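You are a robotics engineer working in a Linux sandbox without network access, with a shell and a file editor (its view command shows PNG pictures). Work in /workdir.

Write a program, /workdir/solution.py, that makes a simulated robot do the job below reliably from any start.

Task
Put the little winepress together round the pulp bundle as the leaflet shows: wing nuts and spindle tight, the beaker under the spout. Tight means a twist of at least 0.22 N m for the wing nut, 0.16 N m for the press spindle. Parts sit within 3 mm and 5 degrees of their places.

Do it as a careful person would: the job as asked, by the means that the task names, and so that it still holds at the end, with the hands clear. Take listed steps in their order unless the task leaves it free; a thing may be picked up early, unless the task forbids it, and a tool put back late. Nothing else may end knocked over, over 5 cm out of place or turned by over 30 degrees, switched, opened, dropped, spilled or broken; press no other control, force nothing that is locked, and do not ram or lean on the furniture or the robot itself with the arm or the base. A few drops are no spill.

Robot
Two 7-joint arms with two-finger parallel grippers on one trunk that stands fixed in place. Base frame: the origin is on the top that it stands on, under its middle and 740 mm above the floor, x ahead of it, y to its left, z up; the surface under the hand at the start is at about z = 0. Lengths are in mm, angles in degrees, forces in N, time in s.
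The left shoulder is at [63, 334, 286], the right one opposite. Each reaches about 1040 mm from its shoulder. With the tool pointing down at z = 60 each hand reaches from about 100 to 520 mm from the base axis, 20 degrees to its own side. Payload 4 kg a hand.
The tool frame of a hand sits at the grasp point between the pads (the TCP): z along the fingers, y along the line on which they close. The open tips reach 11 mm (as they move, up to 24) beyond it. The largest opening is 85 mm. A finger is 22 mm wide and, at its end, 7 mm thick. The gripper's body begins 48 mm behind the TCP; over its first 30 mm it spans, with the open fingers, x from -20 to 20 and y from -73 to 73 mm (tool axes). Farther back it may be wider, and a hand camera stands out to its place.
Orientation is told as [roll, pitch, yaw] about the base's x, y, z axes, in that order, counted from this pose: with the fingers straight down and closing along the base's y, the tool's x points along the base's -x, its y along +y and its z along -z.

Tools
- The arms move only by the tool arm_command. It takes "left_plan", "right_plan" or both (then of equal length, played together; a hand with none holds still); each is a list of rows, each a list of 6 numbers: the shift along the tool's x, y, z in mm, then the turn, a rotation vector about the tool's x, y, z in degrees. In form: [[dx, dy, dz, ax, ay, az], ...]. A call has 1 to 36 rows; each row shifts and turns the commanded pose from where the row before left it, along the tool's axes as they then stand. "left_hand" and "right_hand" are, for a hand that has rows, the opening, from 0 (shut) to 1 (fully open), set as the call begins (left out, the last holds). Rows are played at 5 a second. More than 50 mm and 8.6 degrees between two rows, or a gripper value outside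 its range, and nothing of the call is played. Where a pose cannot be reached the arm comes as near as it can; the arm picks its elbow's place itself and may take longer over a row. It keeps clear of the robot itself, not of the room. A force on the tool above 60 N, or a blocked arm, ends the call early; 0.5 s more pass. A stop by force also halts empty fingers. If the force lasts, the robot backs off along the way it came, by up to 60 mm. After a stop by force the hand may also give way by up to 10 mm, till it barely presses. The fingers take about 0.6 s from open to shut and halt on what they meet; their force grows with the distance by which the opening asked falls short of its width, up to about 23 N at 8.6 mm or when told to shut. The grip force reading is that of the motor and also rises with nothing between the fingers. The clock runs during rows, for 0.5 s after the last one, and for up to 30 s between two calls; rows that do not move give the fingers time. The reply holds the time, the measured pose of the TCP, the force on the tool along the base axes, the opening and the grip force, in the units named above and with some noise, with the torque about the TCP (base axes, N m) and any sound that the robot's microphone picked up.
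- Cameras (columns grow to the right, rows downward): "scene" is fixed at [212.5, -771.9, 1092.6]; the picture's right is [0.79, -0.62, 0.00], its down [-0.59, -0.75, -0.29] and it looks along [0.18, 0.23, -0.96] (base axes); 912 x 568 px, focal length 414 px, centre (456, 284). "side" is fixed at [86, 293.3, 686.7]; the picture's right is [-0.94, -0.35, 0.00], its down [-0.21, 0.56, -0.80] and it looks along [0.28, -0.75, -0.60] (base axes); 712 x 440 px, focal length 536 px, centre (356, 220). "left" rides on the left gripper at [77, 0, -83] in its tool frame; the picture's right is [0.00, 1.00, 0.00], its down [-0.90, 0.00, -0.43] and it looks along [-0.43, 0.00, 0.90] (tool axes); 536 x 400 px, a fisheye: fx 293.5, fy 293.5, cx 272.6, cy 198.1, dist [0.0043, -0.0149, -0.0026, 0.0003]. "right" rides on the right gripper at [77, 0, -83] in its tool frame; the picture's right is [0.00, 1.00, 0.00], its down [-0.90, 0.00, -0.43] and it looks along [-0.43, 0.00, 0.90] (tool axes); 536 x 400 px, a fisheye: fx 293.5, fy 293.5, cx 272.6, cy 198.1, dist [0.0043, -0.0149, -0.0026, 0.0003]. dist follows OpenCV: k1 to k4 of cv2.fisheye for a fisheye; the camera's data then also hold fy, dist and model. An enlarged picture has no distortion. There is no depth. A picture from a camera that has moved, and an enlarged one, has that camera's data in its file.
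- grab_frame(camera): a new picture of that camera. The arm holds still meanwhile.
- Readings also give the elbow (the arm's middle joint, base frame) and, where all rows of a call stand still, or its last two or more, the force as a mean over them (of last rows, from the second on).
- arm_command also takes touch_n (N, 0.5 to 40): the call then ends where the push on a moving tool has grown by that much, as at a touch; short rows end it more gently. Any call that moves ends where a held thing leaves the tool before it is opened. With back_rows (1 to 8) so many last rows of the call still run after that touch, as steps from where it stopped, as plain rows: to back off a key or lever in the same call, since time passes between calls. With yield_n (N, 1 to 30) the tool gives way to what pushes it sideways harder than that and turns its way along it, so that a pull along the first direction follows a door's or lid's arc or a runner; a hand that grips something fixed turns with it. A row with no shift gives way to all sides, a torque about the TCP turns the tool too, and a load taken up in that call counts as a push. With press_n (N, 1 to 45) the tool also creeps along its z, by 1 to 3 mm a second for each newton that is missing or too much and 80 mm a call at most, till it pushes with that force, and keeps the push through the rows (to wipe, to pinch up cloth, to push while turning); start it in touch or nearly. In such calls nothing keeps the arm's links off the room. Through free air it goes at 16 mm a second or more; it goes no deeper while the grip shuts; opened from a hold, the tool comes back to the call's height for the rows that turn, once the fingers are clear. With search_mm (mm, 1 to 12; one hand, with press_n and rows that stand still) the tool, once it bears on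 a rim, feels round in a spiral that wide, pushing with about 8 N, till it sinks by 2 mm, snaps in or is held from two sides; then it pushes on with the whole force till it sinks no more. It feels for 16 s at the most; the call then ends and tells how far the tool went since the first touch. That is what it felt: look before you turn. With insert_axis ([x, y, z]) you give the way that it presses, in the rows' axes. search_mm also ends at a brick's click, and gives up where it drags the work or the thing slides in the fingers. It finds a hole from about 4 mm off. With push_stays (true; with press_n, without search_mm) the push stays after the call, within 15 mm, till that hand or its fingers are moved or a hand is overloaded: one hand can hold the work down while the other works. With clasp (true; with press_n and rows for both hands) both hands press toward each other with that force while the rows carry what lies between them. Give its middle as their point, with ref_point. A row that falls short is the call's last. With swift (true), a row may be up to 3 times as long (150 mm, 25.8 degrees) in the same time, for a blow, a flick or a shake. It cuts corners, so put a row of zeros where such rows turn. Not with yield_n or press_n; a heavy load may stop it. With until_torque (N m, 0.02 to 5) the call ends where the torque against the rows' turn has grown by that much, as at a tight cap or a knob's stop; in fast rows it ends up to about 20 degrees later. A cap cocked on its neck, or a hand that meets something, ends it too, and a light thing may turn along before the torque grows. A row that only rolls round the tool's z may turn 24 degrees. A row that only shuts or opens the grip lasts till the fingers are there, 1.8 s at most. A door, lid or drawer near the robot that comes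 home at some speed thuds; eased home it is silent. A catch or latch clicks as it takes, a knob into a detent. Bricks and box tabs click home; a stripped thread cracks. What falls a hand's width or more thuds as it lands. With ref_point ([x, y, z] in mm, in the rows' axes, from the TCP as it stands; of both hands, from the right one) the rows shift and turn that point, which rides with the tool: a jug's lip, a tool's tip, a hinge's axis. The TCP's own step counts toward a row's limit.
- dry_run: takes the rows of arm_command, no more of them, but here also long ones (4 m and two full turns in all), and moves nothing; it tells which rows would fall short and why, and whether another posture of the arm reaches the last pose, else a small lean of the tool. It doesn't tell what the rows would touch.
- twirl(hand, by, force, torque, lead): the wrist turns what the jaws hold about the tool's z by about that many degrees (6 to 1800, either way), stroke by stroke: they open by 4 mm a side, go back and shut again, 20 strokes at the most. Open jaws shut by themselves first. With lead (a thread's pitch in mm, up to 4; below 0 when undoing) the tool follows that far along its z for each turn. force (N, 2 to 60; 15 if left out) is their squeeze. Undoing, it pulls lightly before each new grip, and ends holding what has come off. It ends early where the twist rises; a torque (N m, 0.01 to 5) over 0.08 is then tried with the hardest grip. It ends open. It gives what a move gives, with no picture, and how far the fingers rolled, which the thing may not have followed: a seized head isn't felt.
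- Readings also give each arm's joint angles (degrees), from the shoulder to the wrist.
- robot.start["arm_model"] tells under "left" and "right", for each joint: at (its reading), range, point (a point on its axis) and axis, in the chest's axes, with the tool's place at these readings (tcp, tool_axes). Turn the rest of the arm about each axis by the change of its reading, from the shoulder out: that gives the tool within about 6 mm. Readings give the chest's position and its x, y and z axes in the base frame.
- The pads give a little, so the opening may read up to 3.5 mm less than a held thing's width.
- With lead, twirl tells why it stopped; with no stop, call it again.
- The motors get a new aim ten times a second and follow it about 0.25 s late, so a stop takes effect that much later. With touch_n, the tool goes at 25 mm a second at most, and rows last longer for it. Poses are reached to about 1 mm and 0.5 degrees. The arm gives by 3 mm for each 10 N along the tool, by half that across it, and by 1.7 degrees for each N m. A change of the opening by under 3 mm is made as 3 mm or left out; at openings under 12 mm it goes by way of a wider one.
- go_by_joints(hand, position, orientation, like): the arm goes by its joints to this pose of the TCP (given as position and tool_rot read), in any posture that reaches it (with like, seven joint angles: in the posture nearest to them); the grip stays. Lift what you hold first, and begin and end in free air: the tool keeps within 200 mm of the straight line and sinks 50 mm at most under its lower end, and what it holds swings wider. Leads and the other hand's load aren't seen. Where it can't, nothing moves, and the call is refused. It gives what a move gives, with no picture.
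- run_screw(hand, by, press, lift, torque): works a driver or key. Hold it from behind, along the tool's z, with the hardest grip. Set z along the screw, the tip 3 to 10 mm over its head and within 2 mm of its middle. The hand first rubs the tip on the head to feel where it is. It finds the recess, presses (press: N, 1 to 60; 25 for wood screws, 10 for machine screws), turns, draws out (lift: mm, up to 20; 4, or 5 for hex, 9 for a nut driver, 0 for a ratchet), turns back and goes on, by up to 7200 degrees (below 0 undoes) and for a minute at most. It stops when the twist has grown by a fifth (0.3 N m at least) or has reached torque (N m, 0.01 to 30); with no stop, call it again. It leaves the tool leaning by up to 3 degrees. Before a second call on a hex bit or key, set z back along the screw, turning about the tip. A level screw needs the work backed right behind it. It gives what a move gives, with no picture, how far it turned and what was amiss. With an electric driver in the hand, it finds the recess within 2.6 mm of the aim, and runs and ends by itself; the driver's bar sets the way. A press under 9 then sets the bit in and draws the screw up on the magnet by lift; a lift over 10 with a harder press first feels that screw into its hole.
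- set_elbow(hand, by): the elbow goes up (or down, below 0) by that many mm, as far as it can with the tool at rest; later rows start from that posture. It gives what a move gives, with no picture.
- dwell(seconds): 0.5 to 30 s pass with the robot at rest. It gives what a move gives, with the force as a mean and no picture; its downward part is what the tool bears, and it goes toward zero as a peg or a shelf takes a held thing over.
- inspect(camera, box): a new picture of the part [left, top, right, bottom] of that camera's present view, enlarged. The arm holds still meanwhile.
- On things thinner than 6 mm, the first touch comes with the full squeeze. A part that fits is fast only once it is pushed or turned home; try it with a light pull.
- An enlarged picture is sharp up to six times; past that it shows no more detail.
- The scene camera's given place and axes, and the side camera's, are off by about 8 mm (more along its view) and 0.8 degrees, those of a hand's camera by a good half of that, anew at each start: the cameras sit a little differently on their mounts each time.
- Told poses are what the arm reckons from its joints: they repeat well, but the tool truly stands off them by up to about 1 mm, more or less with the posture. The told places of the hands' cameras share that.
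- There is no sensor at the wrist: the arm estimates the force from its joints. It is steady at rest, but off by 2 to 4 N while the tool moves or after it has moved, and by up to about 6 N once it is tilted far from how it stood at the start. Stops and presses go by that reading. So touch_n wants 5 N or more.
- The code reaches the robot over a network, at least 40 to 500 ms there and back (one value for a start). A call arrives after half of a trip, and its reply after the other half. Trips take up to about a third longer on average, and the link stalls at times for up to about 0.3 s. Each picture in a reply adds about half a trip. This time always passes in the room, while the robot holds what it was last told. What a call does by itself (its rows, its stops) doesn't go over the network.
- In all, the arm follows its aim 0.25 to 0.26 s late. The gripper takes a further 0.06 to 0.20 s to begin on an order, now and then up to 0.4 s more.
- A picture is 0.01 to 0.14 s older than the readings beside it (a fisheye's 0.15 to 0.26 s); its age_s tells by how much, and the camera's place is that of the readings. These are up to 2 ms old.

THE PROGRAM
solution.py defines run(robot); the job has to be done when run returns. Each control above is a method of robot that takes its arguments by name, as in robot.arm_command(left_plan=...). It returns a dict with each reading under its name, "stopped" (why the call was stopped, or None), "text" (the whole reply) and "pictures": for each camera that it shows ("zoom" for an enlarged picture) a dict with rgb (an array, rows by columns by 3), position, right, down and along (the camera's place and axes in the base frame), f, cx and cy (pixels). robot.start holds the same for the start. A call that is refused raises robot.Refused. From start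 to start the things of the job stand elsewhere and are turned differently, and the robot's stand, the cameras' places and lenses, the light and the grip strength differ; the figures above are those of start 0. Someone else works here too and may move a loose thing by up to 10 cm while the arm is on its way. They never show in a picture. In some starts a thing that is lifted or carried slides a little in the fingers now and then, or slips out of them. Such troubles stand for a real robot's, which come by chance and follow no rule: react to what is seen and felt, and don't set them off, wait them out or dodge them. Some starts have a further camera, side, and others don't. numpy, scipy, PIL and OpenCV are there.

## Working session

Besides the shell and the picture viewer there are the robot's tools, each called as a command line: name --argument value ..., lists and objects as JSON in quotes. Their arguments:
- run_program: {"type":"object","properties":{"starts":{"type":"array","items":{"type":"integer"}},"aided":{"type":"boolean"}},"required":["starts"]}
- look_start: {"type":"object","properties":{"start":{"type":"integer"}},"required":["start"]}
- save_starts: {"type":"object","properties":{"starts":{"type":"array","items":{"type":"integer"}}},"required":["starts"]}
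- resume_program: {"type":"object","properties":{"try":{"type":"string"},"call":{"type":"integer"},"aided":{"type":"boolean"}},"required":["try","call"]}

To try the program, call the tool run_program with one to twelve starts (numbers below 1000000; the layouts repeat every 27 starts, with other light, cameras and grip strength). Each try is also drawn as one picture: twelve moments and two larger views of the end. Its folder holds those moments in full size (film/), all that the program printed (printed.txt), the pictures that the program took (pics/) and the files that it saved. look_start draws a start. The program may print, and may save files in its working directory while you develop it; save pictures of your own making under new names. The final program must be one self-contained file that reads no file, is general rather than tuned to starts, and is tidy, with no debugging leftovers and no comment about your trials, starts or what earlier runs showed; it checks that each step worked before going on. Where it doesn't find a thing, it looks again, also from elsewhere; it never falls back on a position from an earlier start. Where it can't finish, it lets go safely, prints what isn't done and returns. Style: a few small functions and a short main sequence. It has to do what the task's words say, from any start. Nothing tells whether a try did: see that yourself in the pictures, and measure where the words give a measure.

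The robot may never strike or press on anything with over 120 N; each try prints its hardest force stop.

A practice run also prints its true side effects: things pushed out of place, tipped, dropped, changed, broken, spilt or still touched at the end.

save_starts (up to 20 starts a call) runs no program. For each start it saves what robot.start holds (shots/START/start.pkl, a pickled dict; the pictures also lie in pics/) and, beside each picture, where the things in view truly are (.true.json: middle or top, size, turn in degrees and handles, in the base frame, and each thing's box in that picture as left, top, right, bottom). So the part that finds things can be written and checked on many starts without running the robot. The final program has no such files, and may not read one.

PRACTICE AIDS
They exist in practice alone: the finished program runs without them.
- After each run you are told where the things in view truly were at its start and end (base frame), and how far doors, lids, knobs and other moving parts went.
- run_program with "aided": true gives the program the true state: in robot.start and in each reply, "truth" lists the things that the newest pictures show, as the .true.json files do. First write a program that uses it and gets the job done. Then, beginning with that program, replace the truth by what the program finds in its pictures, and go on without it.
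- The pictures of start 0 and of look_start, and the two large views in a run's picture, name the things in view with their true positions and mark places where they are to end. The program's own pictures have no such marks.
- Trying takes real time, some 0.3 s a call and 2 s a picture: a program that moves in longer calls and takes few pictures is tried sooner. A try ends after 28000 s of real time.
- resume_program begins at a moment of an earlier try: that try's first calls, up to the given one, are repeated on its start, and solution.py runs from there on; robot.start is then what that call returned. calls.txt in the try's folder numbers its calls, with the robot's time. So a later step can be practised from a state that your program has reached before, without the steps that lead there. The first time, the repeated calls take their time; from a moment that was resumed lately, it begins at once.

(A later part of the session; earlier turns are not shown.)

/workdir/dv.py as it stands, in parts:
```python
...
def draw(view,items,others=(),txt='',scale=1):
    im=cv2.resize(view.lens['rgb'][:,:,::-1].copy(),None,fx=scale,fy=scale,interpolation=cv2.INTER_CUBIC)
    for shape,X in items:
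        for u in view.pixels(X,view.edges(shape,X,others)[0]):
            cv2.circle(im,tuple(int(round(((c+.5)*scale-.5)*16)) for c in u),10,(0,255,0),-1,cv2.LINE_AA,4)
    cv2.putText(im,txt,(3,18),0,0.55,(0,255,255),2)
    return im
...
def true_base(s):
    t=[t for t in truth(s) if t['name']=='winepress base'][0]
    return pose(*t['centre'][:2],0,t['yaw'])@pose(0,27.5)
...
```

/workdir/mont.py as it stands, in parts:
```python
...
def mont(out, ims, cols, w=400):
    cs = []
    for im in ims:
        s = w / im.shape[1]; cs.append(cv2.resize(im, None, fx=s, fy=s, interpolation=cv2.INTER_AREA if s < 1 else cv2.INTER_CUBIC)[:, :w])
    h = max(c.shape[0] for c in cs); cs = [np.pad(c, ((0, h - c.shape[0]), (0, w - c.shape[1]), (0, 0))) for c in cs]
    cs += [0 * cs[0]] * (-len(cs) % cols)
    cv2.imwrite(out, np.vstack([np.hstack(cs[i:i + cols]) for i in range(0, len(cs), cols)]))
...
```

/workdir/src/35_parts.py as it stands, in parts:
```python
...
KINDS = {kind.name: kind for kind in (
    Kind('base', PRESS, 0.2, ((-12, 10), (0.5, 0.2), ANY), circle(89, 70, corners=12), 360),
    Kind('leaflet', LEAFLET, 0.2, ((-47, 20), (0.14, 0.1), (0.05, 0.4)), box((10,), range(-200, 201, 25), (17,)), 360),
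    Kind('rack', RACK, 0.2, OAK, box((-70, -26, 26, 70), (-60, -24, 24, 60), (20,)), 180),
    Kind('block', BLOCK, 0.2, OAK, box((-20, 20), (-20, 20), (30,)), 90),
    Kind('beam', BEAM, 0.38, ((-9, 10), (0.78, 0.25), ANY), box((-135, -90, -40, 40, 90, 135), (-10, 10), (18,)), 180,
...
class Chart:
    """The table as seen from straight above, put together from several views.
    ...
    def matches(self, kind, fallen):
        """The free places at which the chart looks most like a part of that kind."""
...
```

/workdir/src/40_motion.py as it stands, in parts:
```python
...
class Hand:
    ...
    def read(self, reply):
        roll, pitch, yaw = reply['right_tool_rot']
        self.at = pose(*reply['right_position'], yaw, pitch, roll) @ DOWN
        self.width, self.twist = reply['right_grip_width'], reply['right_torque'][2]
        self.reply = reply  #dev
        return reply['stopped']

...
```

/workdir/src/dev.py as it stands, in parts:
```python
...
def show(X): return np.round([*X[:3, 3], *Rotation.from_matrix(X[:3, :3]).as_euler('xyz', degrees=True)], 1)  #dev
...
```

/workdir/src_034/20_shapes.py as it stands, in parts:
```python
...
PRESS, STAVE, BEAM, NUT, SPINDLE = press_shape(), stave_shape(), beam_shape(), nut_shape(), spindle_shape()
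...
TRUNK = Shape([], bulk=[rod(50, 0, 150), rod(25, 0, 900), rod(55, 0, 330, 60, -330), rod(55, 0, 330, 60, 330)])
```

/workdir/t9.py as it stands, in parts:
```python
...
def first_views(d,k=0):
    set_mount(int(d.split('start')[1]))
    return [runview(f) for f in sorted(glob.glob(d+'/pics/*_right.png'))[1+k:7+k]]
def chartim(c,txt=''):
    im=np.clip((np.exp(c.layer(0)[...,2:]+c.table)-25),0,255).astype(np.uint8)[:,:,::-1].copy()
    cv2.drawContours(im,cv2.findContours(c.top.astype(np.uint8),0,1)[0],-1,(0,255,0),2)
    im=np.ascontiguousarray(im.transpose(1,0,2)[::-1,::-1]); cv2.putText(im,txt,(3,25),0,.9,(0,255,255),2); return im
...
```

```bash
cd /workdir && cat src/40_motion.py src/55_grips.py
```

```text
# ---------------------------------------------------------------- the arm

SHOULDER = np.array([60, -330, 286])
UPPER_ARM, FOREARM, HAND = 421, 314, 310
MAP_CORNER, MAP_CELL, MAP_SIZE = np.array([-200, -1200]), 2, (900, 600)


def joints(T):
    """The joint angles (7 x ...) at which the arm reaches tool poses T with its elbow up."""
    def turn(a, b, axis):
        return np.arctan2((np.cross(a, b) * axis).sum(-1), (a * b).sum(-1))

    way = T[..., :3, 2]
    wrist = T[..., :3, 3] - HAND * way - SHOULDER
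    span = norm(wrist, axis=-1)
    swing = np.arctan2(wrist[..., 1], wrist[..., 0])
    elbow = np.arccos(np.clip((span ** 2 - UPPER_ARM ** 2 - FOREARM ** 2) / (2 * UPPER_ARM * FOREARM), -1, 1))
    lift = np.arccos(wrist[..., 2] / span) - np.arctan2(FOREARM * np.sin(elbow), UPPER_ARM + FOREARM * np.cos(elbow))
    out = np.sin(lift + elbow)
    forearm = np.stack([out * np.cos(swing), out * np.sin(swing), np.cos(lift + elbow)], -1)
    across = np.stack([-np.sin(swing), np.cos(swing), 0 * swing], -1)
    hinge = np.cross(forearm, way)
    bend = np.arctan2(norm(hinge, axis=-1), (forearm * way).sum(-1))
    return np.degrees([swing, lift, 0 * swing, elbow, turn(across, hinge, -forearm), bend,
                       turn(hinge, -T[..., :3, 1], -way)])


def strain(T):
    """How awkward tool poses are for the arm: infinite out of reach, 0 in easy reach."""
    swing, _, _, elbow, twist, bend, spin = joints(T)
    slack = np.array([(143.5 - elbow) / 10, (elbow - 10) / 25, (113 - bend) / 15, (bend - 12) / 15,
                      (150 - abs(twist)) / 50, (165 - abs(spin)) / 50, (150 - abs(swing)) / 30])
    return np.where(slack.min(0) > 0, (np.clip(1 - slack, 0, 1) ** 2).sum(0), np.inf)


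def line(A, B, mm=45, degrees=8):
    """Poses after A on the straight way to B."""
    d = gap(A, B)
    count = int(max(norm(d[:3]) / mm, norm(d[3:]) / degrees)) + 1
    return A @ step(np.outer(np.arange(1, count + 1) / count, d))


def through(corners, mm):
    return np.concatenate([line(A, B, mm) for A, B in zip(corners, corners[1:])])


def way_out(T, aside, first, rise):
    """The corners of a way from T: up by first, to the side by the shift aside, and on up to rise."""
    return [T, raised(T, first), aside @ raised(T, first), aside @ raised(T, rise)]


def to_polar(T):
    """A tool pose as radius and bearing from the shoulder, height, lean about x and y, and yaw."""
    offset, axis = T[:3, 3] - SHOULDER, np.cross([0, 0, -1], T[:3, 2])
    lean = axis / (norm(axis) + 1e-9) * (180 - tilt(T))
    yaw = bearing((inv(step([0, 0, 0, *lean])) @ T @ DOWN)[:3, 0])
    return np.array([norm(offset[:2]), bearing(offset), T[2, 3], lean[0], lean[1], yaw])


def from_polar(p):
    r, swing, z, lean_x, lean_y, yaw = np.transpose(p)
    x, y, o = SHOULDER[0] + r * np.cos(np.radians(swing)), SHOULDER[1] + r * np.sin(np.radians(swing)), 0 * r
    return step(np.stack([x, y, z, lean_x, lean_y, o], -1)) @ step(np.stack([o, o, o, o, o, yaw], -1)) @ DOWN


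def overhead(p, height, lean):
    """Polar pose p lifted to height, with that share of its lean, and drawn into easy reach."""
    p = np.array([p[0], p[1], max(p[2], height), p[3] * lean, p[4] * lean, p[5]])
    radii = p[0] + np.array(sorted(range(-250, 251, 10), key=abs))
    elbows = joints(from_polar([[r, *p[1:]] for r in radii]))[3]
    p[0] = radii[np.argmax((elbows > 22) & (elbows < 141) & (radii > 130))]
    return p


def routes(A, B):
    """Ways from A to B: up, round the shoulder and down again."""
    a, b = to_polar(A), to_polar(B)
    for height, lean, wrap in product((0, 160, 230, 290, 350, 400), (1, 0), (0, 360, -360)):
        end = b + [0, 0, 0, 0, 0, wrap]
        if abs(end[5] - a[5]) > 400:
            continue
        corners, path = [a, overhead(a, height, lean), overhead(end, height, lean), end], [A[None]]
        for p, q in zip(corners, corners[1:]):
            fine = from_polar(np.linspace(p, q, 9))
            d = gap(fine[:-1], fine[1:])
            count = int(np.ceil(8 * max(norm(d[:, :3], axis=1).max() / 45, norm(d[:, 3:], axis=1).max() / 8.2) - 0.01))
            path += [from_polar(np.linspace(p, q, count + 1))] * (count > 0)
        yield np.concatenate(path)


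class Room:
    """How high things stand on the table, as a map with a close margin and one with a wide one."""

    def __init__(self, things):
        self.easiest = {}  # the seats that were worked out in this room
        heights = np.zeros(MAP_SIZE, np.float32)
        solids = [placed(X, solid) for shape, X in things for solid in shape.solids]
        for solid in sorted(solids, key=lambda s: s[:, 2].max()):
            cells = np.round((solid[:, :2] - MAP_CORNER) / MAP_CELL).astype(np.int32)
            cv2.fillConvexPoly(heights, cv2.convexHull(cells), float(solid[:, 2].max()))
        self.close, self.wide = (cv2.dilate(heights, cv2.getStructuringElement(cv2.MORPH_ELLIPSE, (n, n))) + above
                                 for n, above in ((3, 1), (17, 14)))

    def height(self, points, wide=False):
        cells = np.round((points[..., :2] - MAP_CORNER) / MAP_CELL).astype(int)
        cells = np.clip(cells, 0, np.array(MAP_SIZE[::-1]) - 1)
        return (self.wide if wide else self.close)[cells[..., 1], cells[..., 0]]

    def hits(self, T, points, wide=False):
        """Whether the points, carried to each of the poses T, would touch anything."""
        at = placed(T, points)
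        return (at[..., 2] < self.height(at, wide)).any(-1)

    def cost(self, path, points):
        """The length of a path, with more for close passes; infinite if it is barred."""
        if np.isinf(strain(path[2:])).any() or (abs(np.diff(joints(path[2:])[[4, 6]])) > 60).any():
            return np.inf
        fine = (path[:-1, None] @ step(gap(path[:-1], path[1:])[:, None] * [[0], [1 / 3], [2 / 3]])).reshape(-1, 4, 4)
        clear_of_ends = np.minimum(*(norm(gap(end, fine), axis=1) for end in path[[0, -1]]))
        if self.hits(fine[clear_of_ends > 12], points).any():
            return np.inf
        return len(path) + 3 * self.hits(fine[clear_of_ends > 40], points, wide=True).sum()


class Hand:
    """The right hand: where it is, where it was sent, and its moves."""

    def __init__(self, robot):
        self.robot = robot
        self.read(robot.start)
        self.aim = self.at

    def read(self, reply):
        roll, pitch, yaw = reply['right_tool_rot']
        self.at = pose(*reply['right_position'], yaw, pitch, roll) @ DOWN
        self.width, self.twist = reply['right_grip_width'], reply['right_torque'][2]
        self.reply = reply  #dev
        return reply['stopped']

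    def rows(self, path):
        """The rows that lead through the poses of path, rounded as the arm takes them, and where they end."""
        rows, T = [], self.aim
        for goal in path:
            row = gap(T, goal)
            rows.append(row[:3].round(1).tolist() + row[3:].round(2).tolist())
            T = T @ step(rows[-1])
        return rows, T

    def play(self, path, width=None, **options):
        """Run through the poses of path. Returns why the move was stopped, or None."""
        if width is not None:
            options['right_hand'] = width / 85
        for first in range(0, len(path), 36):
            start, part = self.aim, path[first:first + 36]
            rows, end = self.rows(part)
            stopped = self.read(self.robot.arm_command(right_plan=rows, **options))
            self.aim = end
            trace(self, len(part), options)  #dev
            if stopped and 'measured one' not in stopped:
                fine = np.concatenate([line(A, B, 0.2, 0.2) for A, B in zip([start, *part], part)])
                self.aim = fine[norm(gap(self.at, fine), axis=1).argmin()]
            if 'measured one' in (stopped or '') or norm(gap(self.aim, self.at)) > 9:
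                self.aim = self.at
            if stopped:
                return stopped
        return None

    def move(self, goal, mm=45, wait=0, **options):
        """Go straight to goal, by mm in each row, and stay for wait rows."""
        return self.play([*line(self.aim, goal, mm), *[goal] * wait], **options)

    def roll(self, angle, pace, sink=0, wait=0, **options):
        """After wait rows, turn clockwise about the tool's axis by pace in each row, and sink along it."""
        shares = [0] * wait + [*np.linspace(0, 1, int(abs(angle) / pace) + 2)[1:]]
        return self.play([self.aim @ pose(z=sink * share, yaw=angle * share) for share in shares], **options)

    def toward(self, goal):
        """The aim that brings the hand to a goal near by, given how it now stands off its aim."""
        return self.aim @ inv(self.at) @ goal

    def grip(self, width):
        self.play([self.aim], width)
        return self.width

    def press(self, path, **options):
        """Run through the poses of path while bearing down lightly."""
        stopped = self.play(path, press_n=8, insert_axis=(-self.aim[2, :3]).tolist(), **options)
        self.aim = self.at
        return stopped

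    def feel(self):
        """Bear down on a rim and feel round for the hole. Returns whether the hand was felt to sink."""
        stopped = self.press([self.aim], search_mm=6)
        log('FEEL', self.reply['text'].split('\n')[-1], '|', self.reply['stopped'])  #dev
        return 'sank' in (stopped or '')

    def can_follow(self, path):
        every = len(path) // 36 + 1
        reply = self.robot.dry_run(right_plan=self.rows(path[::-1][::every][::-1])[0])
        if 'fall short' in reply['text']: log('  dry run:', reply['text'][:300])  #dev
        return 'fall short' not in reply['text']

    def go_by_joints(self, goal):
        """Go to goal, in free air, and end with the elbow up."""
        turn = Rotation.from_matrix((goal @ DOWN)[:3, :3]).as_euler('xyz', degrees=True)
        try:
            stopped = self.read(self.robot.go_by_joints(
                hand='right', position=goal[:3, 3].tolist(), orientation=turn.tolist(), like=joints(goal).tolist()))
        except self.robot.Refused as error:
            raise Failed(error)
        self.aim = self.at if stopped else goal
        trace(self, 0, 'joints')  #dev


# ---------------------------------------------------------------- choosing grips

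CLEARANCE = 13  # by so much the fingers open wider than a part, to take it and to let it go
HOVER = 55  # the hand looks at a part from this far above its grip

Grip = namedtuple('Grip', 'cost T width job seat')  # a tool pose, and the seat of the job that it is good for


class Job:
    """The poses in which a part may end; it is lowered into them from rise above.

    They ride with the press unless they are on_table. The part may be let go from drop above them,
    or where it stops within depth of them, and has to sit no more than within to their side.
    A loose part can be slid about there.
    """

    def __init__(self, seats, rise, depth, within=3, drop=0, loose=False, on_table=False):
        self.seats, self.rise, self.depth, self.within = np.array(seats), rise, depth, within
        self.drop, self.loose, self.on_table = drop, loose, on_table

    def frame(self, bench):
        return np.eye(4) if self.on_table else bench.base.X


def grips(kind, pinches, X):
    """The tool poses from which a part at X can be pinched, each with the width to expect."""
    slender = np.ptp(kind.shape.skin, axis=0).argmax() == 2
    for frame, width, depth, most in pinches:
        C = X @ frame
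        for side, lean in product((1, -1) if abs(C[2, 1]) < 0.45 else (), range(-most, most + 1, 5)):
            level = pose(*C[:3, 3], bearing(side * C[:3, 1]) - 90)
            sin, cos = abs(np.sin(np.radians(lean))), np.cos(np.radians(lean))
            x = min(0.15 * abs(lean), 11 - depth * sin)  # towards the lower corner of the leaning pad
            z = finger_reach(width) - (depth - (11 - x) * sin) / cos
            T = level @ pose(pitch=lean) @ DOWN @ pose(x * np.sign(lean), 0, -z)
            sight = (C - T @ View.mount)[:3, 3]
            if not slender or abs(sight @ X[:3, 2]) < 0.95 * norm(sight):  # seen end on, its tilt would not show
                yield T, width


def effort(T, room, width, aside, rise):
    """How awkward it is to work at tool poses T and to get away from them; infinite where it can't be done."""
    cost = strain(T) + 0.5 * strain(aside @ raised(T, rise)) + ((180 - tilt(T)) / 45) ** 2
    cost[tilt(T) < 112] = np.inf
    points, fine = np.vstack([gripper(round(w)).skin for w in (width, width + CLEARANCE)]), np.isfinite(cost)
    tips, body, T = points[points[:, 2] > -12], points[points[:, 2] <= -12], T[fine]
    barred = (room.hits(raised(T, 8), tips) | room.hits(raised(T, -3), body)
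              | room.hits(aside @ raised(T, HOVER - 3), gripper(85).skin))
    cost[fine] += np.where(barred, np.inf, room.hits(T, body[body[:, 2] < -45], wide=True))
    return cost


def easiest_seat(bench, job, hold, width, room):
    """The cost of the easiest seat of a job for a part that is held like that, and that seat."""
    key = job, width, *hold.round(2).flat
    if key not in room.easiest:
        goals = raised(job.frame(bench) @ job.seats, job.drop)
        costs = effort(goals @ inv(hold), room, width, bench.aside(goals[0]), job.rise)
        costs += abs(joints(goals @ inv(hold))[6]) / 300
        room.easiest[key] = costs.min(), job.seats[costs.argmin()]
    return room.easiest[key]


def best_grip(bench, part, X, job, room):
    """The easiest grip that takes a part from X to a seat of the job; grips tried before count as harder."""
    kind, best = part.kind, Grip(np.inf, None, None, job, None)
    options = list(grips(kind, kind.pinches + kind.weak * job.on_table, X))
    for width in dict.fromkeys(width for _, width in options):
        T = np.array([T for T, w in options if w == width])
        cost = effort(T, room, width, bench.aside(X), HOVER) + norm(gap(bench.hand.aim, T)[:, 3:], axis=1) / 300
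        cost += sum(norm(gap(failed, T)[:, 3:], axis=1) < 12 for failed in part.tried)
        for i in np.argsort(cost):
            if cost[i] < best.cost:
                more, seat = easiest_seat(bench, job, inv(T[i]) @ X, width, room)
                best = min(best, Grip(cost[i] + more, T[i], width, job, seat), key=lambda grip: grip.cost)
        if best.cost < np.inf:
            break
    return best


def stops(bench, part, room):
    """Where a part can be set down to be gripped anew: first upright, then lying."""
    def on_table(rest):
        poses = [pose(*spot[:2], 0, yaw) @ rest
                 for spot in (part.centre, *vacated, *bench.open_spots) for yaw in range(0, 360, 30)]
        free = [X for X in poses if not room.hits(raised(X, 16), skin, wide=True)]
        return Job(free[:48], 25, 8, drop=2, on_table=True)

    kind, skin = part.kind, part.kind.shape.skin
    vacated = [X[:3, 3] for name in ('hoop', 'follower', 'beam') for X in bench.all(name)[0].homes]
    upright = [on_table(pose())]
    if kind.name == 'stave':
        pockets = [X for pocket in POCKETS for X in spun(bench.all('rack')[0].X @ pocket, 180)]
        upright.insert(0, Job([X for X in pockets if not room.hits(raised(X, 35), skin)], 35, 10, on_table=True))
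    if kind.name == 'spindle':
        upright = [Job(spun(bench.all('block')[0].X @ IN_BLOCK[0], 30), 45, 14, on_table=True)]
    lying = [on_table(rest) for rest in kind.rests + kind.falls if tilt(rest) > 45]
    return [stop for stop in upright + lying if len(stop.seats)]


def plan_drag(bench, part, room):
    """The tool pose at which to touch a part on its top, and the shift that takes it most into the open."""
    def crowding(shift):
        way = placed(step(np.outer(np.arange(1, 7) / 6, gap(np.eye(4), shift))), skin + (0, 0, 3))
        return (5 * (way[..., 2] < room.height(way)).mean() + (way[-1, :, 2] + 13 < room.height(way[-1], True)).mean()
                + abs(norm(way[-1, :, :2].mean(0) - SHOULDER[:2]) - 400) / 500)

    skin, ends = part.skin, np.ptp(part.kind.shape.skin, axis=0)
    along = part.X[:2, ends.argmax()] * max(0, ends.max() / 2 - 15)
    T = np.array([pose(*part.centre[:2] + share * along, skin[:, 2].max(), yaw, lean) @ DOWN @ pose(z=-finger_reach(0))
                  for share, yaw, lean in product((0, 1, -1), range(0, 360, 20), (0, 15, -15, 30, -30))])
    first = effort(T, room, 0, np.eye(4), HOVER) + np.arange(len(T)) / len(T) / 5
    for shift in sorted((pose(*way) for way in circle(70, 0, corners=16)), key=crowding)[:6]:
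        costs = first + effort(shift @ T, room, 0, np.eye(4), HOVER)
        if np.isfinite(costs).any():
            return T[costs.argmin()], shift
    raise Failed(f'the {part.kind.name} lies out of reach')


def plan(bench, part, job):
    """The grip for the job itself, or else for a stop on the way to it; None if there is neither."""
    room = Room(bench.things(part))
    grip = best_grip(bench, part, part.X, job, room)
    for stop in stops(bench, part, room) if grip.T is None else ():
        costs = np.min([[best_grip(bench, part, X, onward, room).cost + 5 * (onward is not job) for X in stop.seats]
                        for onward in {job, grip.job}], axis=0)
        if np.isfinite(costs).any():
            stop.seats = stop.seats[costs < costs.min() + 0.7]
            grip = best_grip(bench, part, part.X, stop, room)
        if grip.T is not None:
            break
    log('grip', part.kind.name, 'direct' if grip.job is job else 'stop', round(grip.cost, 2), None if grip.T is None else show(grip.T @ DOWN), grip.width)  #dev
    return None if grip.T is None else grip
```

```bash
cd /workdir && cat src/10_geometry.py src/20_shapes.py src/dev.py; cat seg.sh an.py
```

```text
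"""Put the little winepress together with the right arm, guided by its hand camera.

Parts are found by matching their edges to pictures. Poses are 4 x 4 matrices; lengths are
in mm and angles in degrees. A part's origin is the middle of its underside.
"""
from collections import namedtuple
from contextlib import suppress
from functools import lru_cache, partial
from itertools import product
from operator import itemgetter

import cv2
import numpy as np
from scipy.optimize import least_squares
from scipy.spatial import ConvexHull
from scipy.spatial.transform import Rotation

norm = np.linalg.norm
inv = np.linalg.inv


class Failed(Exception):
    """A step did not work; the message says what went wrong."""


class Lost(Failed):
    """A part cannot be found, so that trying again is of no use."""


# ---------------------------------------------------------------- geometry

def pose(x=0, y=0, z=0, yaw=0, pitch=0, roll=0):
    T = np.eye(4)
    T[:3, :3] = Rotation.from_euler('xyz', [roll, pitch, yaw], degrees=True).as_matrix()
    T[:3, 3] = x, y, z
    return T


def step(rows):
    """The poses that rows of a shift and a rotation vector stand for."""
    rows = np.asarray(rows, float)
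    T = np.zeros(rows.shape[:-1] + (4, 4))
    turns = Rotation.from_rotvec(np.radians(rows[..., 3:]).reshape(-1, 3)).as_matrix()
    T[..., :3, :3] = turns.reshape(rows.shape[:-1] + (3, 3))
    T[..., :3, 3], T[..., 3, 3] = rows[..., :3], 1
    return T


def gap(A, B):
    """The shift and the rotation vector that lead from A to B, in the axes of A."""
    D = inv(A) @ B
    turn = Rotation.from_matrix(D[..., :3, :3]).as_rotvec()
    return np.concatenate([D[..., :3, 3], np.degrees(turn)], -1)


def placed(T, points):
    return points @ np.swapaxes(T[..., :3, :3], -1, -2) + T[..., None, :3, 3]


def raised(T, by):
    return pose(z=by) @ T


def spun(X, by):
    return np.array([X @ pose(yaw=yaw) for yaw in range(0, 360, by)])


def bearing(v):
    return np.degrees(np.arctan2(v[..., 1], v[..., 0]))


def tilt(T):
    return np.degrees(np.arccos(np.clip(T[..., 2, 2], -1, 1)))


DOWN = pose(pitch=180)


# ---------------------------------------------------------------- shapes

def circle(r, z, x=0, y=0, start=0, end=360, corners=48):
    a = np.radians(np.linspace(start, end, corners + 1))
    return np.column_stack([x + r * np.cos(a), y + r * np.sin(a), np.full_like(a, z)])


def rod(r, z0, z1, x=0, y=0):
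    return np.vstack([circle(r, z, x, y, corners=int(np.clip(r, 16, 32)))[1:] for z in (z0, z1)])


def box(xs, ys, zs):
    return np.array(list(product(xs, ys, zs)), float)


def wall(r0, r1, z0, z1):
    """A ring, as convex pieces."""
    return [np.vstack([circle(r, z, 0, 0, a, a + 30, 2) for r in (r0, r1) for z in (z0, z1)])
            for a in range(0, 360, 30)]


def dots(line, spacing, least=1):
    """Points spread along a line, each followed by the line's direction there."""
    line = np.asarray(line, float)
    pieces = np.diff(line, axis=0)
    lengths = norm(pieces, axis=1)
    ends = np.cumsum(lengths)
    count = max(least, round(ends[-1] / spacing))
    along = (np.arange(count) + 0.5) / count * ends[-1]
    i = np.searchsorted(ends, along)
    ways = pieces[i] / lengths[i, None]
    return np.hstack([line[i + 1] - ways * (ends[i] - along)[:, None], ways])


def creases(solid, *density):
    """Dots on the edges of a convex solid, each followed by the two planes that meet there."""
    hull = ConvexHull(solid)
    planes = hull.equations
    return np.array([[*dot, *planes[i], *planes[j]]
                     for i, near in enumerate(hull.neighbors) for k, j in enumerate(near)
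                     if j > i and planes[i, :3] @ planes[j, :3] < 0.9999
                     for dot in dots(solid[np.delete(hull.simplices[i], k)], *density)])


class Shape:
    """Convex solids whose outlines show, further lines that show, and solids that only add bulk."""

    def __init__(self, outlined, lines=(), bulk=(), spacing=3, least=1):
        self.solids = [*outlined, *bulk]
        self.creases = np.vstack([np.zeros((0, 14))] + [creases(solid, spacing, least) for solid in outlined])
        self.marks = np.vstack([np.zeros((0, 6))] + [dots(line, spacing, least) for line in lines])
        skin = np.vstack(self.solids + [creases(solid, 12)[:, :3] for solid in self.solids])
        self.skin = skin[np.unique(np.round(skin / 5), axis=0, return_index=True)[1]]
        faces = [np.unique(ConvexHull(solid).equations.round(3), axis=0) for solid in self.solids]
        self.faces = np.array([np.resize(f, (max(map(len, faces)), 4)) for f in faces])

    def outline(self, eye):
        """The points at which an eye may see an edge, and the edges' directions."""
        facing = self.creases[:, 6:].reshape(-1, 2, 4) @ [*eye, 1] > 0
        edges = np.vstack([self.marks, self.creases[facing[:, 0] != facing[:, 1], :6]])
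        return edges[:, :3], edges[:, 3:]

    def hides(self, points, eye, grown):
        """Which points are behind this shape as seen from eye, if it is grown by so much."""
        normals, offsets = self.faces[..., :3], self.faces[..., 3] - grown
        a, b = np.tensordot(points, normals, (1, 2)) + offsets, normals @ eye + offsets
        t = a / (a - b + 1e-9)
        enter, leave = np.where(a > 0, t, 0).max(2), np.where(b > 0, t, 1).min(2)
        return ((enter < leave) & ~((a > 0) & (b > 0)).any(2) & (b > 0).any(1)).any(1)


class Group:
    """Shapes that move as one, each with its pose in their common frame."""

    def __init__(self, members):
        self.members = members

    def outline(self, eye):
        pieces = [(X, *shape.outline(placed(inv(X), eye[None])[0])) for shape, X in self.members]
        return (np.vstack([placed(X, points) for X, points, _ in pieces]),
                np.vstack([ways @ X[:3, :3].T for X, _, ways in pieces]))

    def hides(self, points, eye, grown):
        return np.any([shape.hides(placed(inv(X), points), placed(inv(X), eye[None])[0], grown)
                       for shape, X in self.members], axis=0)


def finger_reach(width):
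    """How far the fingertips stand out beyond the TCP."""
    return 24.3 - 57 * (1 - np.cos(np.arcsin(width / 114 - 0.099)))


@lru_cache(None)
def gripper(width):
    tip, y = finger_reach(width), width / 2
    solids = [box((-20, 20), (-45, 45), (-106, -50)), box((-56, 0), (-19, 19), (-127, -83)),
              box((0, 78), (-45, 45), (-180, -140)), rod(44, -310, -104),
              np.vstack([box((89, 101), (-15, 15), (-90, -122)), box((30, 80), (-15, 15), (-104, -122))])]
    for s in (-1, 1):
        solids += [np.vstack([box((-11, 11), (s * y, s * (y + 7)), (tip,)),
                              box((-11, 11), (s * y, s * (y + 14)), (tip - 14, tip - 38))]),
                   np.vstack([box((-17, 17), (s * y, s * (y + 26)), (tip - 40,)),
                              box((-19, 19), (s * 5, s * (64 + width / 9)), (-60, -90))])]
    return Shape([], bulk=solids)


def finger_faces(width):
    """The sides of the fingers that face the hand camera."""
    corners = box((11,), width / 2 + np.array([1.1, 6.1]), finger_reach(width) - np.array([3.8, 37.5]))[[0, 1, 3, 2, 0]]
    return Shape([], [corners, corners * (1, -1, 1)], [box((-20, 20), (-45, 45), (-106, -50))], 1)


def press_shape():
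    posts = [rod(*sizes, x) for x in (-125, 125) for sizes in ((8, 46, 172), (4, 172, 202))]
    bulk = [rod(91.8, 50, 70), rod(72, 70, 76), box((-34, 34), (-147, -70), (0, 4)),
            box((-30, 30), (-88, -70), (4, 50)), box((-11, 11), (-108, -88), (53, 66)),
            box((-139, 139), (-17, 17), (18, 46))] + [box((x, x + 24), (-95, 95), (0, 34)) for x in (-137, 113)]
    lines = [circle(r, 70, start=-80, end=260) for r in (87.7, 91.8)]
    lines += [circle(r, 4, 0, -116, 150, 390) for r in (24.5, 27.8)]
    lines += [[(-34, -105, 4), (-34, -147, 4), (34, -147, 4), (34, -105, 4)]]
    for slot, (y, z, half) in product(SLOTS, ((-4.7, 18.3, 16), (4.6, 18.3, 16), (11.1, 20.6, 23))):
        lines.append(placed(slot, box((-half, half), (y,), (z,))))
    return Shape(posts, lines, bulk, 6)


def stave_shape():
    def octagon(x, y, corner, z):
        half = np.array([(x - corner, -y, z), (x, corner - y, z), (x, y - corner, z), (x - corner, y, z)])
        return half, half * (-1, 1, 1)

    top = octagon(15.4, 3.1, 1.9, 94)
    solid = np.vstack([*octagon(15.4, 3.1, 1.9, 0), *octagon(17.4, 4.5, 2.2, 2.1), *octagon(17.4, 4.5, 2.2, 91.9), *top])
    return Shape([solid], top * 4, spacing=2.5, least=4)  # only the ends show a swing in its plane


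def beam_shape():
    holes = [circle(r, 18, x) for r, x in ((7.6, 0), (14.5, 0), (4.5, -125), (4.5, 125))]
    corners = box((-141, 141), (-16.8, 16.8), (0, 18))
    return Shape([corners], [corners[[1, 3, 7, 5, 1]]] + holes * 5)  # only the holes show a shift along it


def nut_shape():
    corners = (9, 3), (18.8, 5.5), (22.8, 14.5), (20.8, 22.5), (14.2, 22.7), (9, 13)
    wings = [np.array([(s * x, y, z) for x, z in corners for y in (-2.3, 2.3)]) for s in (-1, 1)]
    return Shape([rod(9.55, 0, 13), *wings], [circle(4.3, 0), circle(4.3, 13), circle(9.55, 13)], spacing=1.5)


def spindle_shape():
    bar = np.vstack([box((-x, x), (-y, y), (60.5 - z, 60.5 + z))
                     for x, y, z in ((27.6, 3.6, 4.6), (24.2, 6.6, 4.8), (23.5, 3.8, 8), (26.5, 5.6, 6.9))])
    pilot = np.vstack([rod(2.7, 0, 1), rod(5.2, 3.7, 21)])
    shape = Shape([bar, pilot, rod(6.7, 21, 49.5), rod(10.9, 49.5, 67.5)], spacing=1.5)
    tip = shape.creases[shape.creases[:, 2] < 4]
    shape.creases = np.vstack([shape.creases] + [tip] * 4)  # only the tip shows a swing about the handle
    return shape


def leaflet_shape():
    def across(*profile):
        return np.array([(x, y, z) for x, z in profile for y in (-210, 210)])

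    slices = [across((x, 0), (x, 1.725 * x), (x + 25, 1.725 * (x + 25)), (x + 25, 0)) for x in range(0, 125, 25)]
    sheet = across((0, 0), (149, 257))[[3, 1, 0, 2]]
    return Shape([], [sheet], slices + [across((125, 0), (125, 216), (149, 257), (240, 0))], 10)


SLOTS = [pose(yaw=40 * k - 160) @ pose(0, 59.5, 58) for k in range(9)]
STUDS = [pose(x, 0, 197.5) for x in (-125, 125)]
UNDER_SPOUT = pose(0, -116, 4)
PRESS, STAVE, BEAM, NUT, SPINDLE = press_shape(), stave_shape(), beam_shape(), nut_shape(), spindle_shape()
BUNDLE = Shape([np.vstack([rod(49.5, 9.5, 25), rod(47.5, 4, 31.5), rod(40, 0, 1)])], [circle(10.2, 55)] * 3,
               [rod(10.2, 32, 55)])
HOOP = Shape([], [circle(56.2, 19), circle(70.5, 19), circle(70.5, 0)],
             wall(56.2, 70.5, 16, 19) + wall(68, 70.5, 0, 16), 4)
FOLLOWER = Shape([rod(52, 0, 13), rod(20, 13, 42)], [circle(52, 13), circle(13, 45)])
BEAKER = Shape([np.vstack([rod(21, 0, 1), rod(23.2, 2, 3), rod(24.8, 37, 38)])], [circle(24.8, 38), circle(22, 38)],
               spacing=2)
BLOCK = Shape([box((-27.7, 27.7), (-27.7, 27.7), (0, 30))], [circle(7.8, 30)])
RACK = Shape([box((-79, 79), (-65, 65), (0, 20))], spacing=5)
LEAFLET = leaflet_shape()
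TRUNK = Shape([], bulk=[rod(50, 0, 150), rod(25, 0, 900), rod(55, 0, 330, 60, -330), rod(55, 0, 330, 60, 330)])
import pickle, time, os  #dev
np.set_printoptions(precision=1, suppress=True, linewidth=220)  #dev
_LOG = [None]; _KEEP = []  #dev
def log(*a):  #dev
    if _LOG[0] is None: _LOG[0] = open('log.txt', 'w')  #dev
    print(*a, file=_LOG[0], flush=True)  #dev
def show(X): return np.round([*X[:3, 3], *Rotation.from_matrix(X[:3, :3]).as_euler('xyz', degrees=True)], 1)  #dev
def trace(h, n, o):  #dev
    l = h.reply; extra = [x for x in l['text'].split('\n') if not x.startswith(('time', 'left_', 'right_', 'chest', 'right joints', 'left joints'))]  #dev
    log('   t', l['time'], n, o or '', show(h.at @ DOWN), 'err', gap(h.aim, h.at), 'F', l['right_force'], 'Tz', l['right_torque'][2], 'w', l['right_grip_width'], 'J', [round(j) for j in l['right_joint angles']], ' | '.join(extra)[:160])  #dev
def keep(view, shape, X, others):  #dev
    im = view.lens['rgb'][:, :, ::-1].copy()  #dev
    for u in view.pixels(X, view.edges(shape, X, others)[0]): cv2.circle(im, tuple(int(round(c * 16)) for c in u), 10, (0, 255, 0), -1, cv2.LINE_AA, 4)  #dev
    _KEEP.append(1); cv2.imwrite(f'fit{len(_KEEP):03d}.jpg', im); log('     -> fit%03d' % len(_KEEP))  #dev
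def state(b, tag):  #dev
    pickle.dump(([(p.kind.name, p.X, p.done, p.homes, p.seat) for p in b.parts], View.error, View.mount, []), open(f'state_{tag}.pkl', 'wb')); log('STATE', tag, 't', b.hand.reply['time'])  #dev
_search, _N = Bench.search, []  #dev
def _capped(self, part):  #dev
    _N.append(1)  #dev
    if len(_N) > 10: raise Lost('dev cap on searches')  #dev
    return _search(self, part)  #dev
Bench.search = _capped  #dev
#!/bin/bash
# seg.sh run t0 t1 : log between sim times
awk -v a=$2 -v b=$3 '$1=="t"{t=$2} t>=a&&t<=b' runs/$1/log.txt | sed 's/ \+/ /g; s/\[ /[/g; s/J \[[^]]*\]//; s/np.float64//; s/the commanded pose.*//; s/(right hand)//; s/\(\.[0-9][0-9]\)[0-9]*/\1/g' | grep -v "candidate\|travel" | awk '/-> fit/{printf " %s",$2; next} {printf "\n%s",$0}' | cut -c1-${4:-220}; echo
# an.py runprefix [starts]: anomalies only
import sys,re,glob
def nums(s): return [float(x) for x in re.findall(r'-?\d+\.?\d*',s)]
for d in sorted(glob.glob(f'runs/{sys.argv[1]}_start*')):
    if sys.argv[2:] and d.split('start')[1] not in sys.argv[2:]: continue
    out=[];cur=[];odd=False;t=0;T0=0
    for l in open(d+'/log.txt'):
        l=re.sub(r'\s+',' ',l).replace('[ ','[').strip(); w=l.split(' ')
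        if w[0]=='t':
            t=float(w[1])
            m=re.search(r'(sound|heard|thud|crack|click|blocked|above 60|60 N|left the tool|leaves)[^|]*',l)
            if m: cur.append('{%s}'%m[0][:50]); odd=True
        elif w[0]=='locate': cur.append('L'+w[2])
        elif w[0]=='grip' and w[2]=='stop' and (not cur or cur[-1][0]!='L'): cur.append('stop')
        elif w[0]=='hold':
            v=nums(l.split('moved')[1]); cur.append('H'+w[2])
            if max(map(abs,v))>3.5: cur.append(str(v).replace(',','')); odd=True
        elif w[0]=='press':
            v=nums(l.split('moved')[1])
            if max(map(abs,v))>2.2 or float(w[1])<.26: cur.append('P%s%s'%(w[1],[v[0],v[1],v[5]])); odd=True
        elif w[0]=='put': cur.append('put'+w[-1])
        elif w[0]=='FEEL': cur.append('FEEL('+l.split('): ')[1][:22]+')' if '): ' in l else 'FEEL()'); odd=True
        elif w[0]=='offset': cur.append('off'+''.join(l.split(w[1])[1]))
        elif w[0] in('TROUBLE','GAVE'): cur.append('<%s@%d>'%(' '.join(w[1:])[:60],t)); odd=True
        elif w[0]=='NUDGE': cur.append('NUDGE'); odd=True
        elif w[0]=='SEARCH': cur.append('SEARCH'); odd=True
        elif w[0]=='found' and out: cur.append('found'+str([round(x) for x in nums(l)]).replace(',',''))
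        elif w[0]=='stroke': 
            if cur and cur[-1].startswith('str'): cur.pop()
            cur.append('str'+w[1])
        elif w[0]=='prove':
            if cur and cur[-1].startswith('pr'): cur.pop()
            cur.append('pr'+w[1])
        elif w[0]=='STATE':
            if w[1]=='survey': out.append('')
            elif odd or w[1][:4] in ('hoop','bund'): out.append(f'{w[1]}@{t:.0f}: '+' '.join(cur)[:600])
            cur=[];odd=False
    if cur: out.append('END: '+' '.join(cur)[:700])
    print(d[5:],'\n  '.join(out))
```

```bash
cd /workdir && ls runs | grep ^035 | head -20; ls runs/035_start103; cut -c1-200 runs/035_start103/log.txt | grep -v "^   t\|travel" | head -40; cat fits.py mont.py dv.py t9.py cases.py
```

```text
035_start100
035_start101
035_start102
035_start103
035_start104
035_start107
035_start94
035_start95
035_start96
035_start97
035_start98
035_start99
calls.txt
film
film.png
fit001.jpg
fit002.jpg
fit003.jpg
fit004.jpg
fit005.jpg
log.txt
pics
printed.txt
solution.py
  candidate base [ 338.4 -528.6  -13.1   -0.2   -0.1  -25.7] 0.26 0.18
  candidate base [ 373.8 -736.5   -6.3    0.2    0.2  -12.4] 0.06 0.02
  candidate base [ 369.1 -908.6    8.3    0.4    0.8  -10.2] 0.05 0.0
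  candidate base [ 538.  -696.4   -1.3   -0.2    0.1  166.5] 0.04 0.0
found base [ 338.4 -528.6  -13.1   -0.2   -0.1  -25.7]
  candidate leaflet [ 549.5 -301.4   -0.5   -0.2   -0.2    5.2] 0.35 0.27
found leaflet [ 549.5 -301.4   -0.5   -0.2   -0.2    5.2]
calibration fit 0.28 
     -> fit001
calibration fit 0.29 
     -> fit002
calibration fit 0.28 
     -> fit003
calibration fit 0.29 
     -> fit004
calibration fit 0.33 
     -> fit005
GAVE UP the pictures do not show the base clearly
# fits.py run pattern count [skip] : montage of the fit pictures logged after the first line matching pattern
import sys,re,cv2,numpy as np
run,pat,n=sys.argv[1],sys.argv[2],int(sys.argv[3]); skip=int(sys.argv[4]) if len(sys.argv)>4 else 0
size=int(sys.argv[5]) if len(sys.argv)>5 else 400
L=open(f'runs/{run}/log.txt').read().split('\n'); i=next(i for i,l in enumerate(L) if re.search(pat,l))
ims=[]
for k in range(i,len(L)):
    m=re.search(r'-> (fit\d+)',L[k])
    if m:
        im=cv2.imread(f'runs/{run}/{m[1]}.jpg'); h,w=im.shape[:2]; s=size/max(h,w); im=cv2.resize(im,None,fx=s,fy=s,interpolation=cv2.INTER_AREA)
        c=np.zeros((size,size,3),np.uint8); c[:im.shape[0],:im.shape[1]]=im[:size,:size]
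        cv2.putText(c,m[1][3:]+' '+' '.join(L[k-1].split()[:3]),(3,16),0,.5,(0,255,255),1,cv2.LINE_AA); ims.append(c)
ims=ims[skip:skip+n]; cols=min(4,len(ims)); ims+=[0*ims[0]]*(-len(ims)%cols)
cv2.imwrite('my/m.png',np.vstack([np.hstack(ims[k:k+cols]) for k in range(0,len(ims),cols)]))
import sys, cv2, numpy as np
def mont(out, ims, cols, w=400):
    cs = []
    for im in ims:
        s = w / im.shape[1]; cs.append(cv2.resize(im, None, fx=s, fy=s, interpolation=cv2.INTER_AREA if s < 1 else cv2.INTER_CUBIC)[:, :w])
    h = max(c.shape[0] for c in cs); cs = [np.pad(c, ((0, h - c.shape[0]), (0, w - c.shape[1]), (0, 0))) for c in cs]
    cs += [0 * cs[0]] * (-len(cs) % cols)
    cv2.imwrite(out, np.vstack([np.hstack(cs[i:i + cols]) for i in range(0, len(cs), cols)]))
if __name__ == '__main__':
    ims = []
    for f in sys.argv[3:]:
        im = cv2.imread(f); cv2.putText(im, f[-22:], (4, 14), 0, 0.45, (255, 255, 0), 1); ims.append(im)
    mont('my/m.png', ims, int(sys.argv[2]), int(sys.argv[1]))
import glob,json
exec(''.join(open(f).read() for f in sorted(glob.glob('src/[0-9]*.py')))+open('src/dev.py').read())
from mont import mont
def pic_of(reply): return list(reply['pictures'].values())[0]
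def set_mount(start):
    s=pickle.load(open(f'shots/{start%27}/start.pkl','rb')); r,p,y=s['right_tool_rot']
    View.mount=inv(pose(*s['right_position'],y,p,r)@DOWN)@camera_pose(s['pictures']['right']); View.error=np.eye(4)
def draw(view,items,others=(),txt='',scale=1):
    im=cv2.resize(view.lens['rgb'][:,:,::-1].copy(),None,fx=scale,fy=scale,interpolation=cv2.INTER_CUBIC)
    for shape,X in items:
        for u in view.pixels(X,view.edges(shape,X,others)[0]):
            cv2.circle(im,tuple(int(round(((c+.5)*scale-.5)*16)) for c in u),10,(0,255,0),-1,cv2.LINE_AA,4)
    cv2.putText(im,txt,(3,18),0,0.55,(0,255,255),2)
    return im
def truth(s):
    out={}
    for cam in ('scene','side','right','left'):
        try: d=json.load(open(f'shots/{s%27}/pics/000_{cam}.true.json'))
        except Exception: continue
        for t in d['things']: out[(t['name'],tuple(t['centre']))]=t
    return list(out.values())
def runview(f,width=85):
    d=json.load(open(f[:-4]+'.json')); d['rgb']=cv2.imread(f)[:,:,::-1]; return View(d,width)
def dataset(s):
    d=sorted(glob.glob(f'runs/01[5-9]_start{s}'))[0]
    fs=sorted(glob.glob(d+'/pics/*_right.png')); j=json.load(open(fs[0][:-4]+'.json'))
    st=pickle.load(open(f'shots/{s%27}/start.pkl','rb'))
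    set_mount(s)
    return [runview(f) for f in fs[1:]],[runview(f) for f in sorted(glob.glob(d+'/pics/*_zoom.png'))]
def true_base(s):
    t=[t for t in truth(s) if t['name']=='winepress base'][0]
    return pose(*t['centre'][:2],0,t['yaw'])@pose(0,27.5)
def zoom_at(run,t,width=85):
    calls=[float(l.split()[1]) for l in open(f'runs/{run}/calls.txt') if 'inspect' in l]
    return runview(sorted(glob.glob(f'runs/{run}/pics/*_zoom.png'))[next(i for i,c in enumerate(calls) if c>=t)],width)
exec(open('dv.py').read())
import sys
_LOG[0]=open('/dev/null','w')
def first_views(d,k=0):
    set_mount(int(d.split('start')[1]))
    return [runview(f) for f in sorted(glob.glob(d+'/pics/*_right.png'))[1+k:7+k]]
def chartim(c,txt=''):
    im=np.clip((np.exp(c.layer(0)[...,2:]+c.table)-25),0,255).astype(np.uint8)[:,:,::-1].copy()
    cv2.drawContours(im,cv2.findContours(c.top.astype(np.uint8),0,1)[0],-1,(0,255,0),2)
    im=np.ascontiguousarray(im.transpose(1,0,2)[::-1,::-1]); cv2.putText(im,txt,(3,25),0,.9,(0,255,255),2); return im
if __name__=='__main__':
    ims=[]
    for d in sorted(sum((glob.glob('runs/'+p) for p in sys.argv[1:]),[])):
        ims.append(chartim(Chart(first_views(d),[(TRUNK,np.eye(4))]),d[-2:]))
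    mont('my/m.png',ims,5 if len(ims)>6 else 3,290 if len(ims)>6 else 464)
# the first search after each drop: the pictures and what was known then
exec(open('t5.py').read().split("if __name__")[0])
import re
def nums(s): return [float(x) for x in re.findall(r'-?\d+\.?\d*',s)]
def unshow(v): return pose(v[0],v[1],v[2],v[5],v[4],v[3])
def shots(run):
    calls=[(float(l.split()[1]),'grab' in l) for l in open(f'runs/{run}/calls.txt') if 'inspect' in l or 'grab_frame' in l]
    files=sorted([f for f in glob.glob(f'runs/{run}/pics/*.png') if '/000_' not in f],key=lambda f:int(f.split('/')[-1].split('_')[0]))
    return [(t,f) for (t,g),f in zip(calls,files) if g]
def cases(pattern):
    for d in sorted(glob.glob('runs/'+pattern)):
        run=d[5:]; S=shots(run); tag='survey'; t=0; drop=None; part=None
        for l in open(d+'/log.txt'):
            w=l.split()
            if not w: continue
            if w[0]=='t':
                t=float(w[1])
                if 'left the tool' in l and drop is None and 'press_n' not in l and part:
                    drop=(part,unshow(nums(re.search(r'\[([^\]]*)\]',l.split('}')[-1])[1]))@pose(z=-20-60*(part=='stave')))
            if w[0]=='grip': part=w[1]
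            if w[0]=='STATE': tag=w[1]; drop=None
            if w[0]=='XDROP': drop=(w[1],unshow(nums(l)))
            if w[0]=='SEARCH' and drop:
                yield dict(run=run,tag=tag,t=t,name=drop[0],last=drop[1],first=[f for _,f in S[:6]],now=[f for s,f in S if s>t][:6]); drop=None
if __name__=='__main__':
    C=list(cases('03[0134]_*')); print(len(C)); pickle.dump(C,open('cases.pkl','wb'))
    for i,c in enumerate(C): print(i,c['run'][-2:],c['name'],int(c['t']),end=' | ')
    c=[c for c in C if c['run']=='034_start78' and c['name']=='beaker'][0]; mock(c['run'],c['tag'])
    A=[runview(f) for f in c['first']]; B=[runview(f) for f in c['now']]; ims=[]
    for b in B[1:5]:
        a=min(A,key=lambda a:norm(gap(a.told,b.told))); print(gap(a.told,b.told),np.median(b.image-a.image,(0,1)))
        d=norm(blurred(b.image-a.image,1.5),axis=2); print(np.percentile(d,[50,80,90]).round(3).tolist())
        ims+=[b.lens['rgb'][:,:,::-1].copy(),cv2.cvtColor(np.clip(d*600,0,255).astype(np.uint8),cv2.COLOR_GRAY2BGR)]
    mont('my/m.png',ims,4,330)
```

```bash
cd /workdir && cat > t25.py <<'E'
exec(open('t9.py').read().split("if __name__")[0])
d='runs/035_start103'; V=first_views(d); c=Chart(V,[(TRUNK,np.eye(4))])
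print(show(true_base(103)))
ims=[chartim(c)]+[draw(v,[(PRESS,true_base(103))]) for v in V[:5]]
mont('my/m.png',ims,3,500)
for X in c.matches(KINDS['base'],False): print(show(X))
E
python3 t25.py
```

```text
[ 334.5 -521.     0.     0.     0.   -92. ]
[ 335.5 -529.7    0.     0.     0.   -26.3]
[ 371.1 -726.3    0.     0.     0.   -18.1]
[ 355.4 -906.1    0.     0.     0.   -16.4]
[ 541.2 -707.5    0.     0.     0.   169.3]
```

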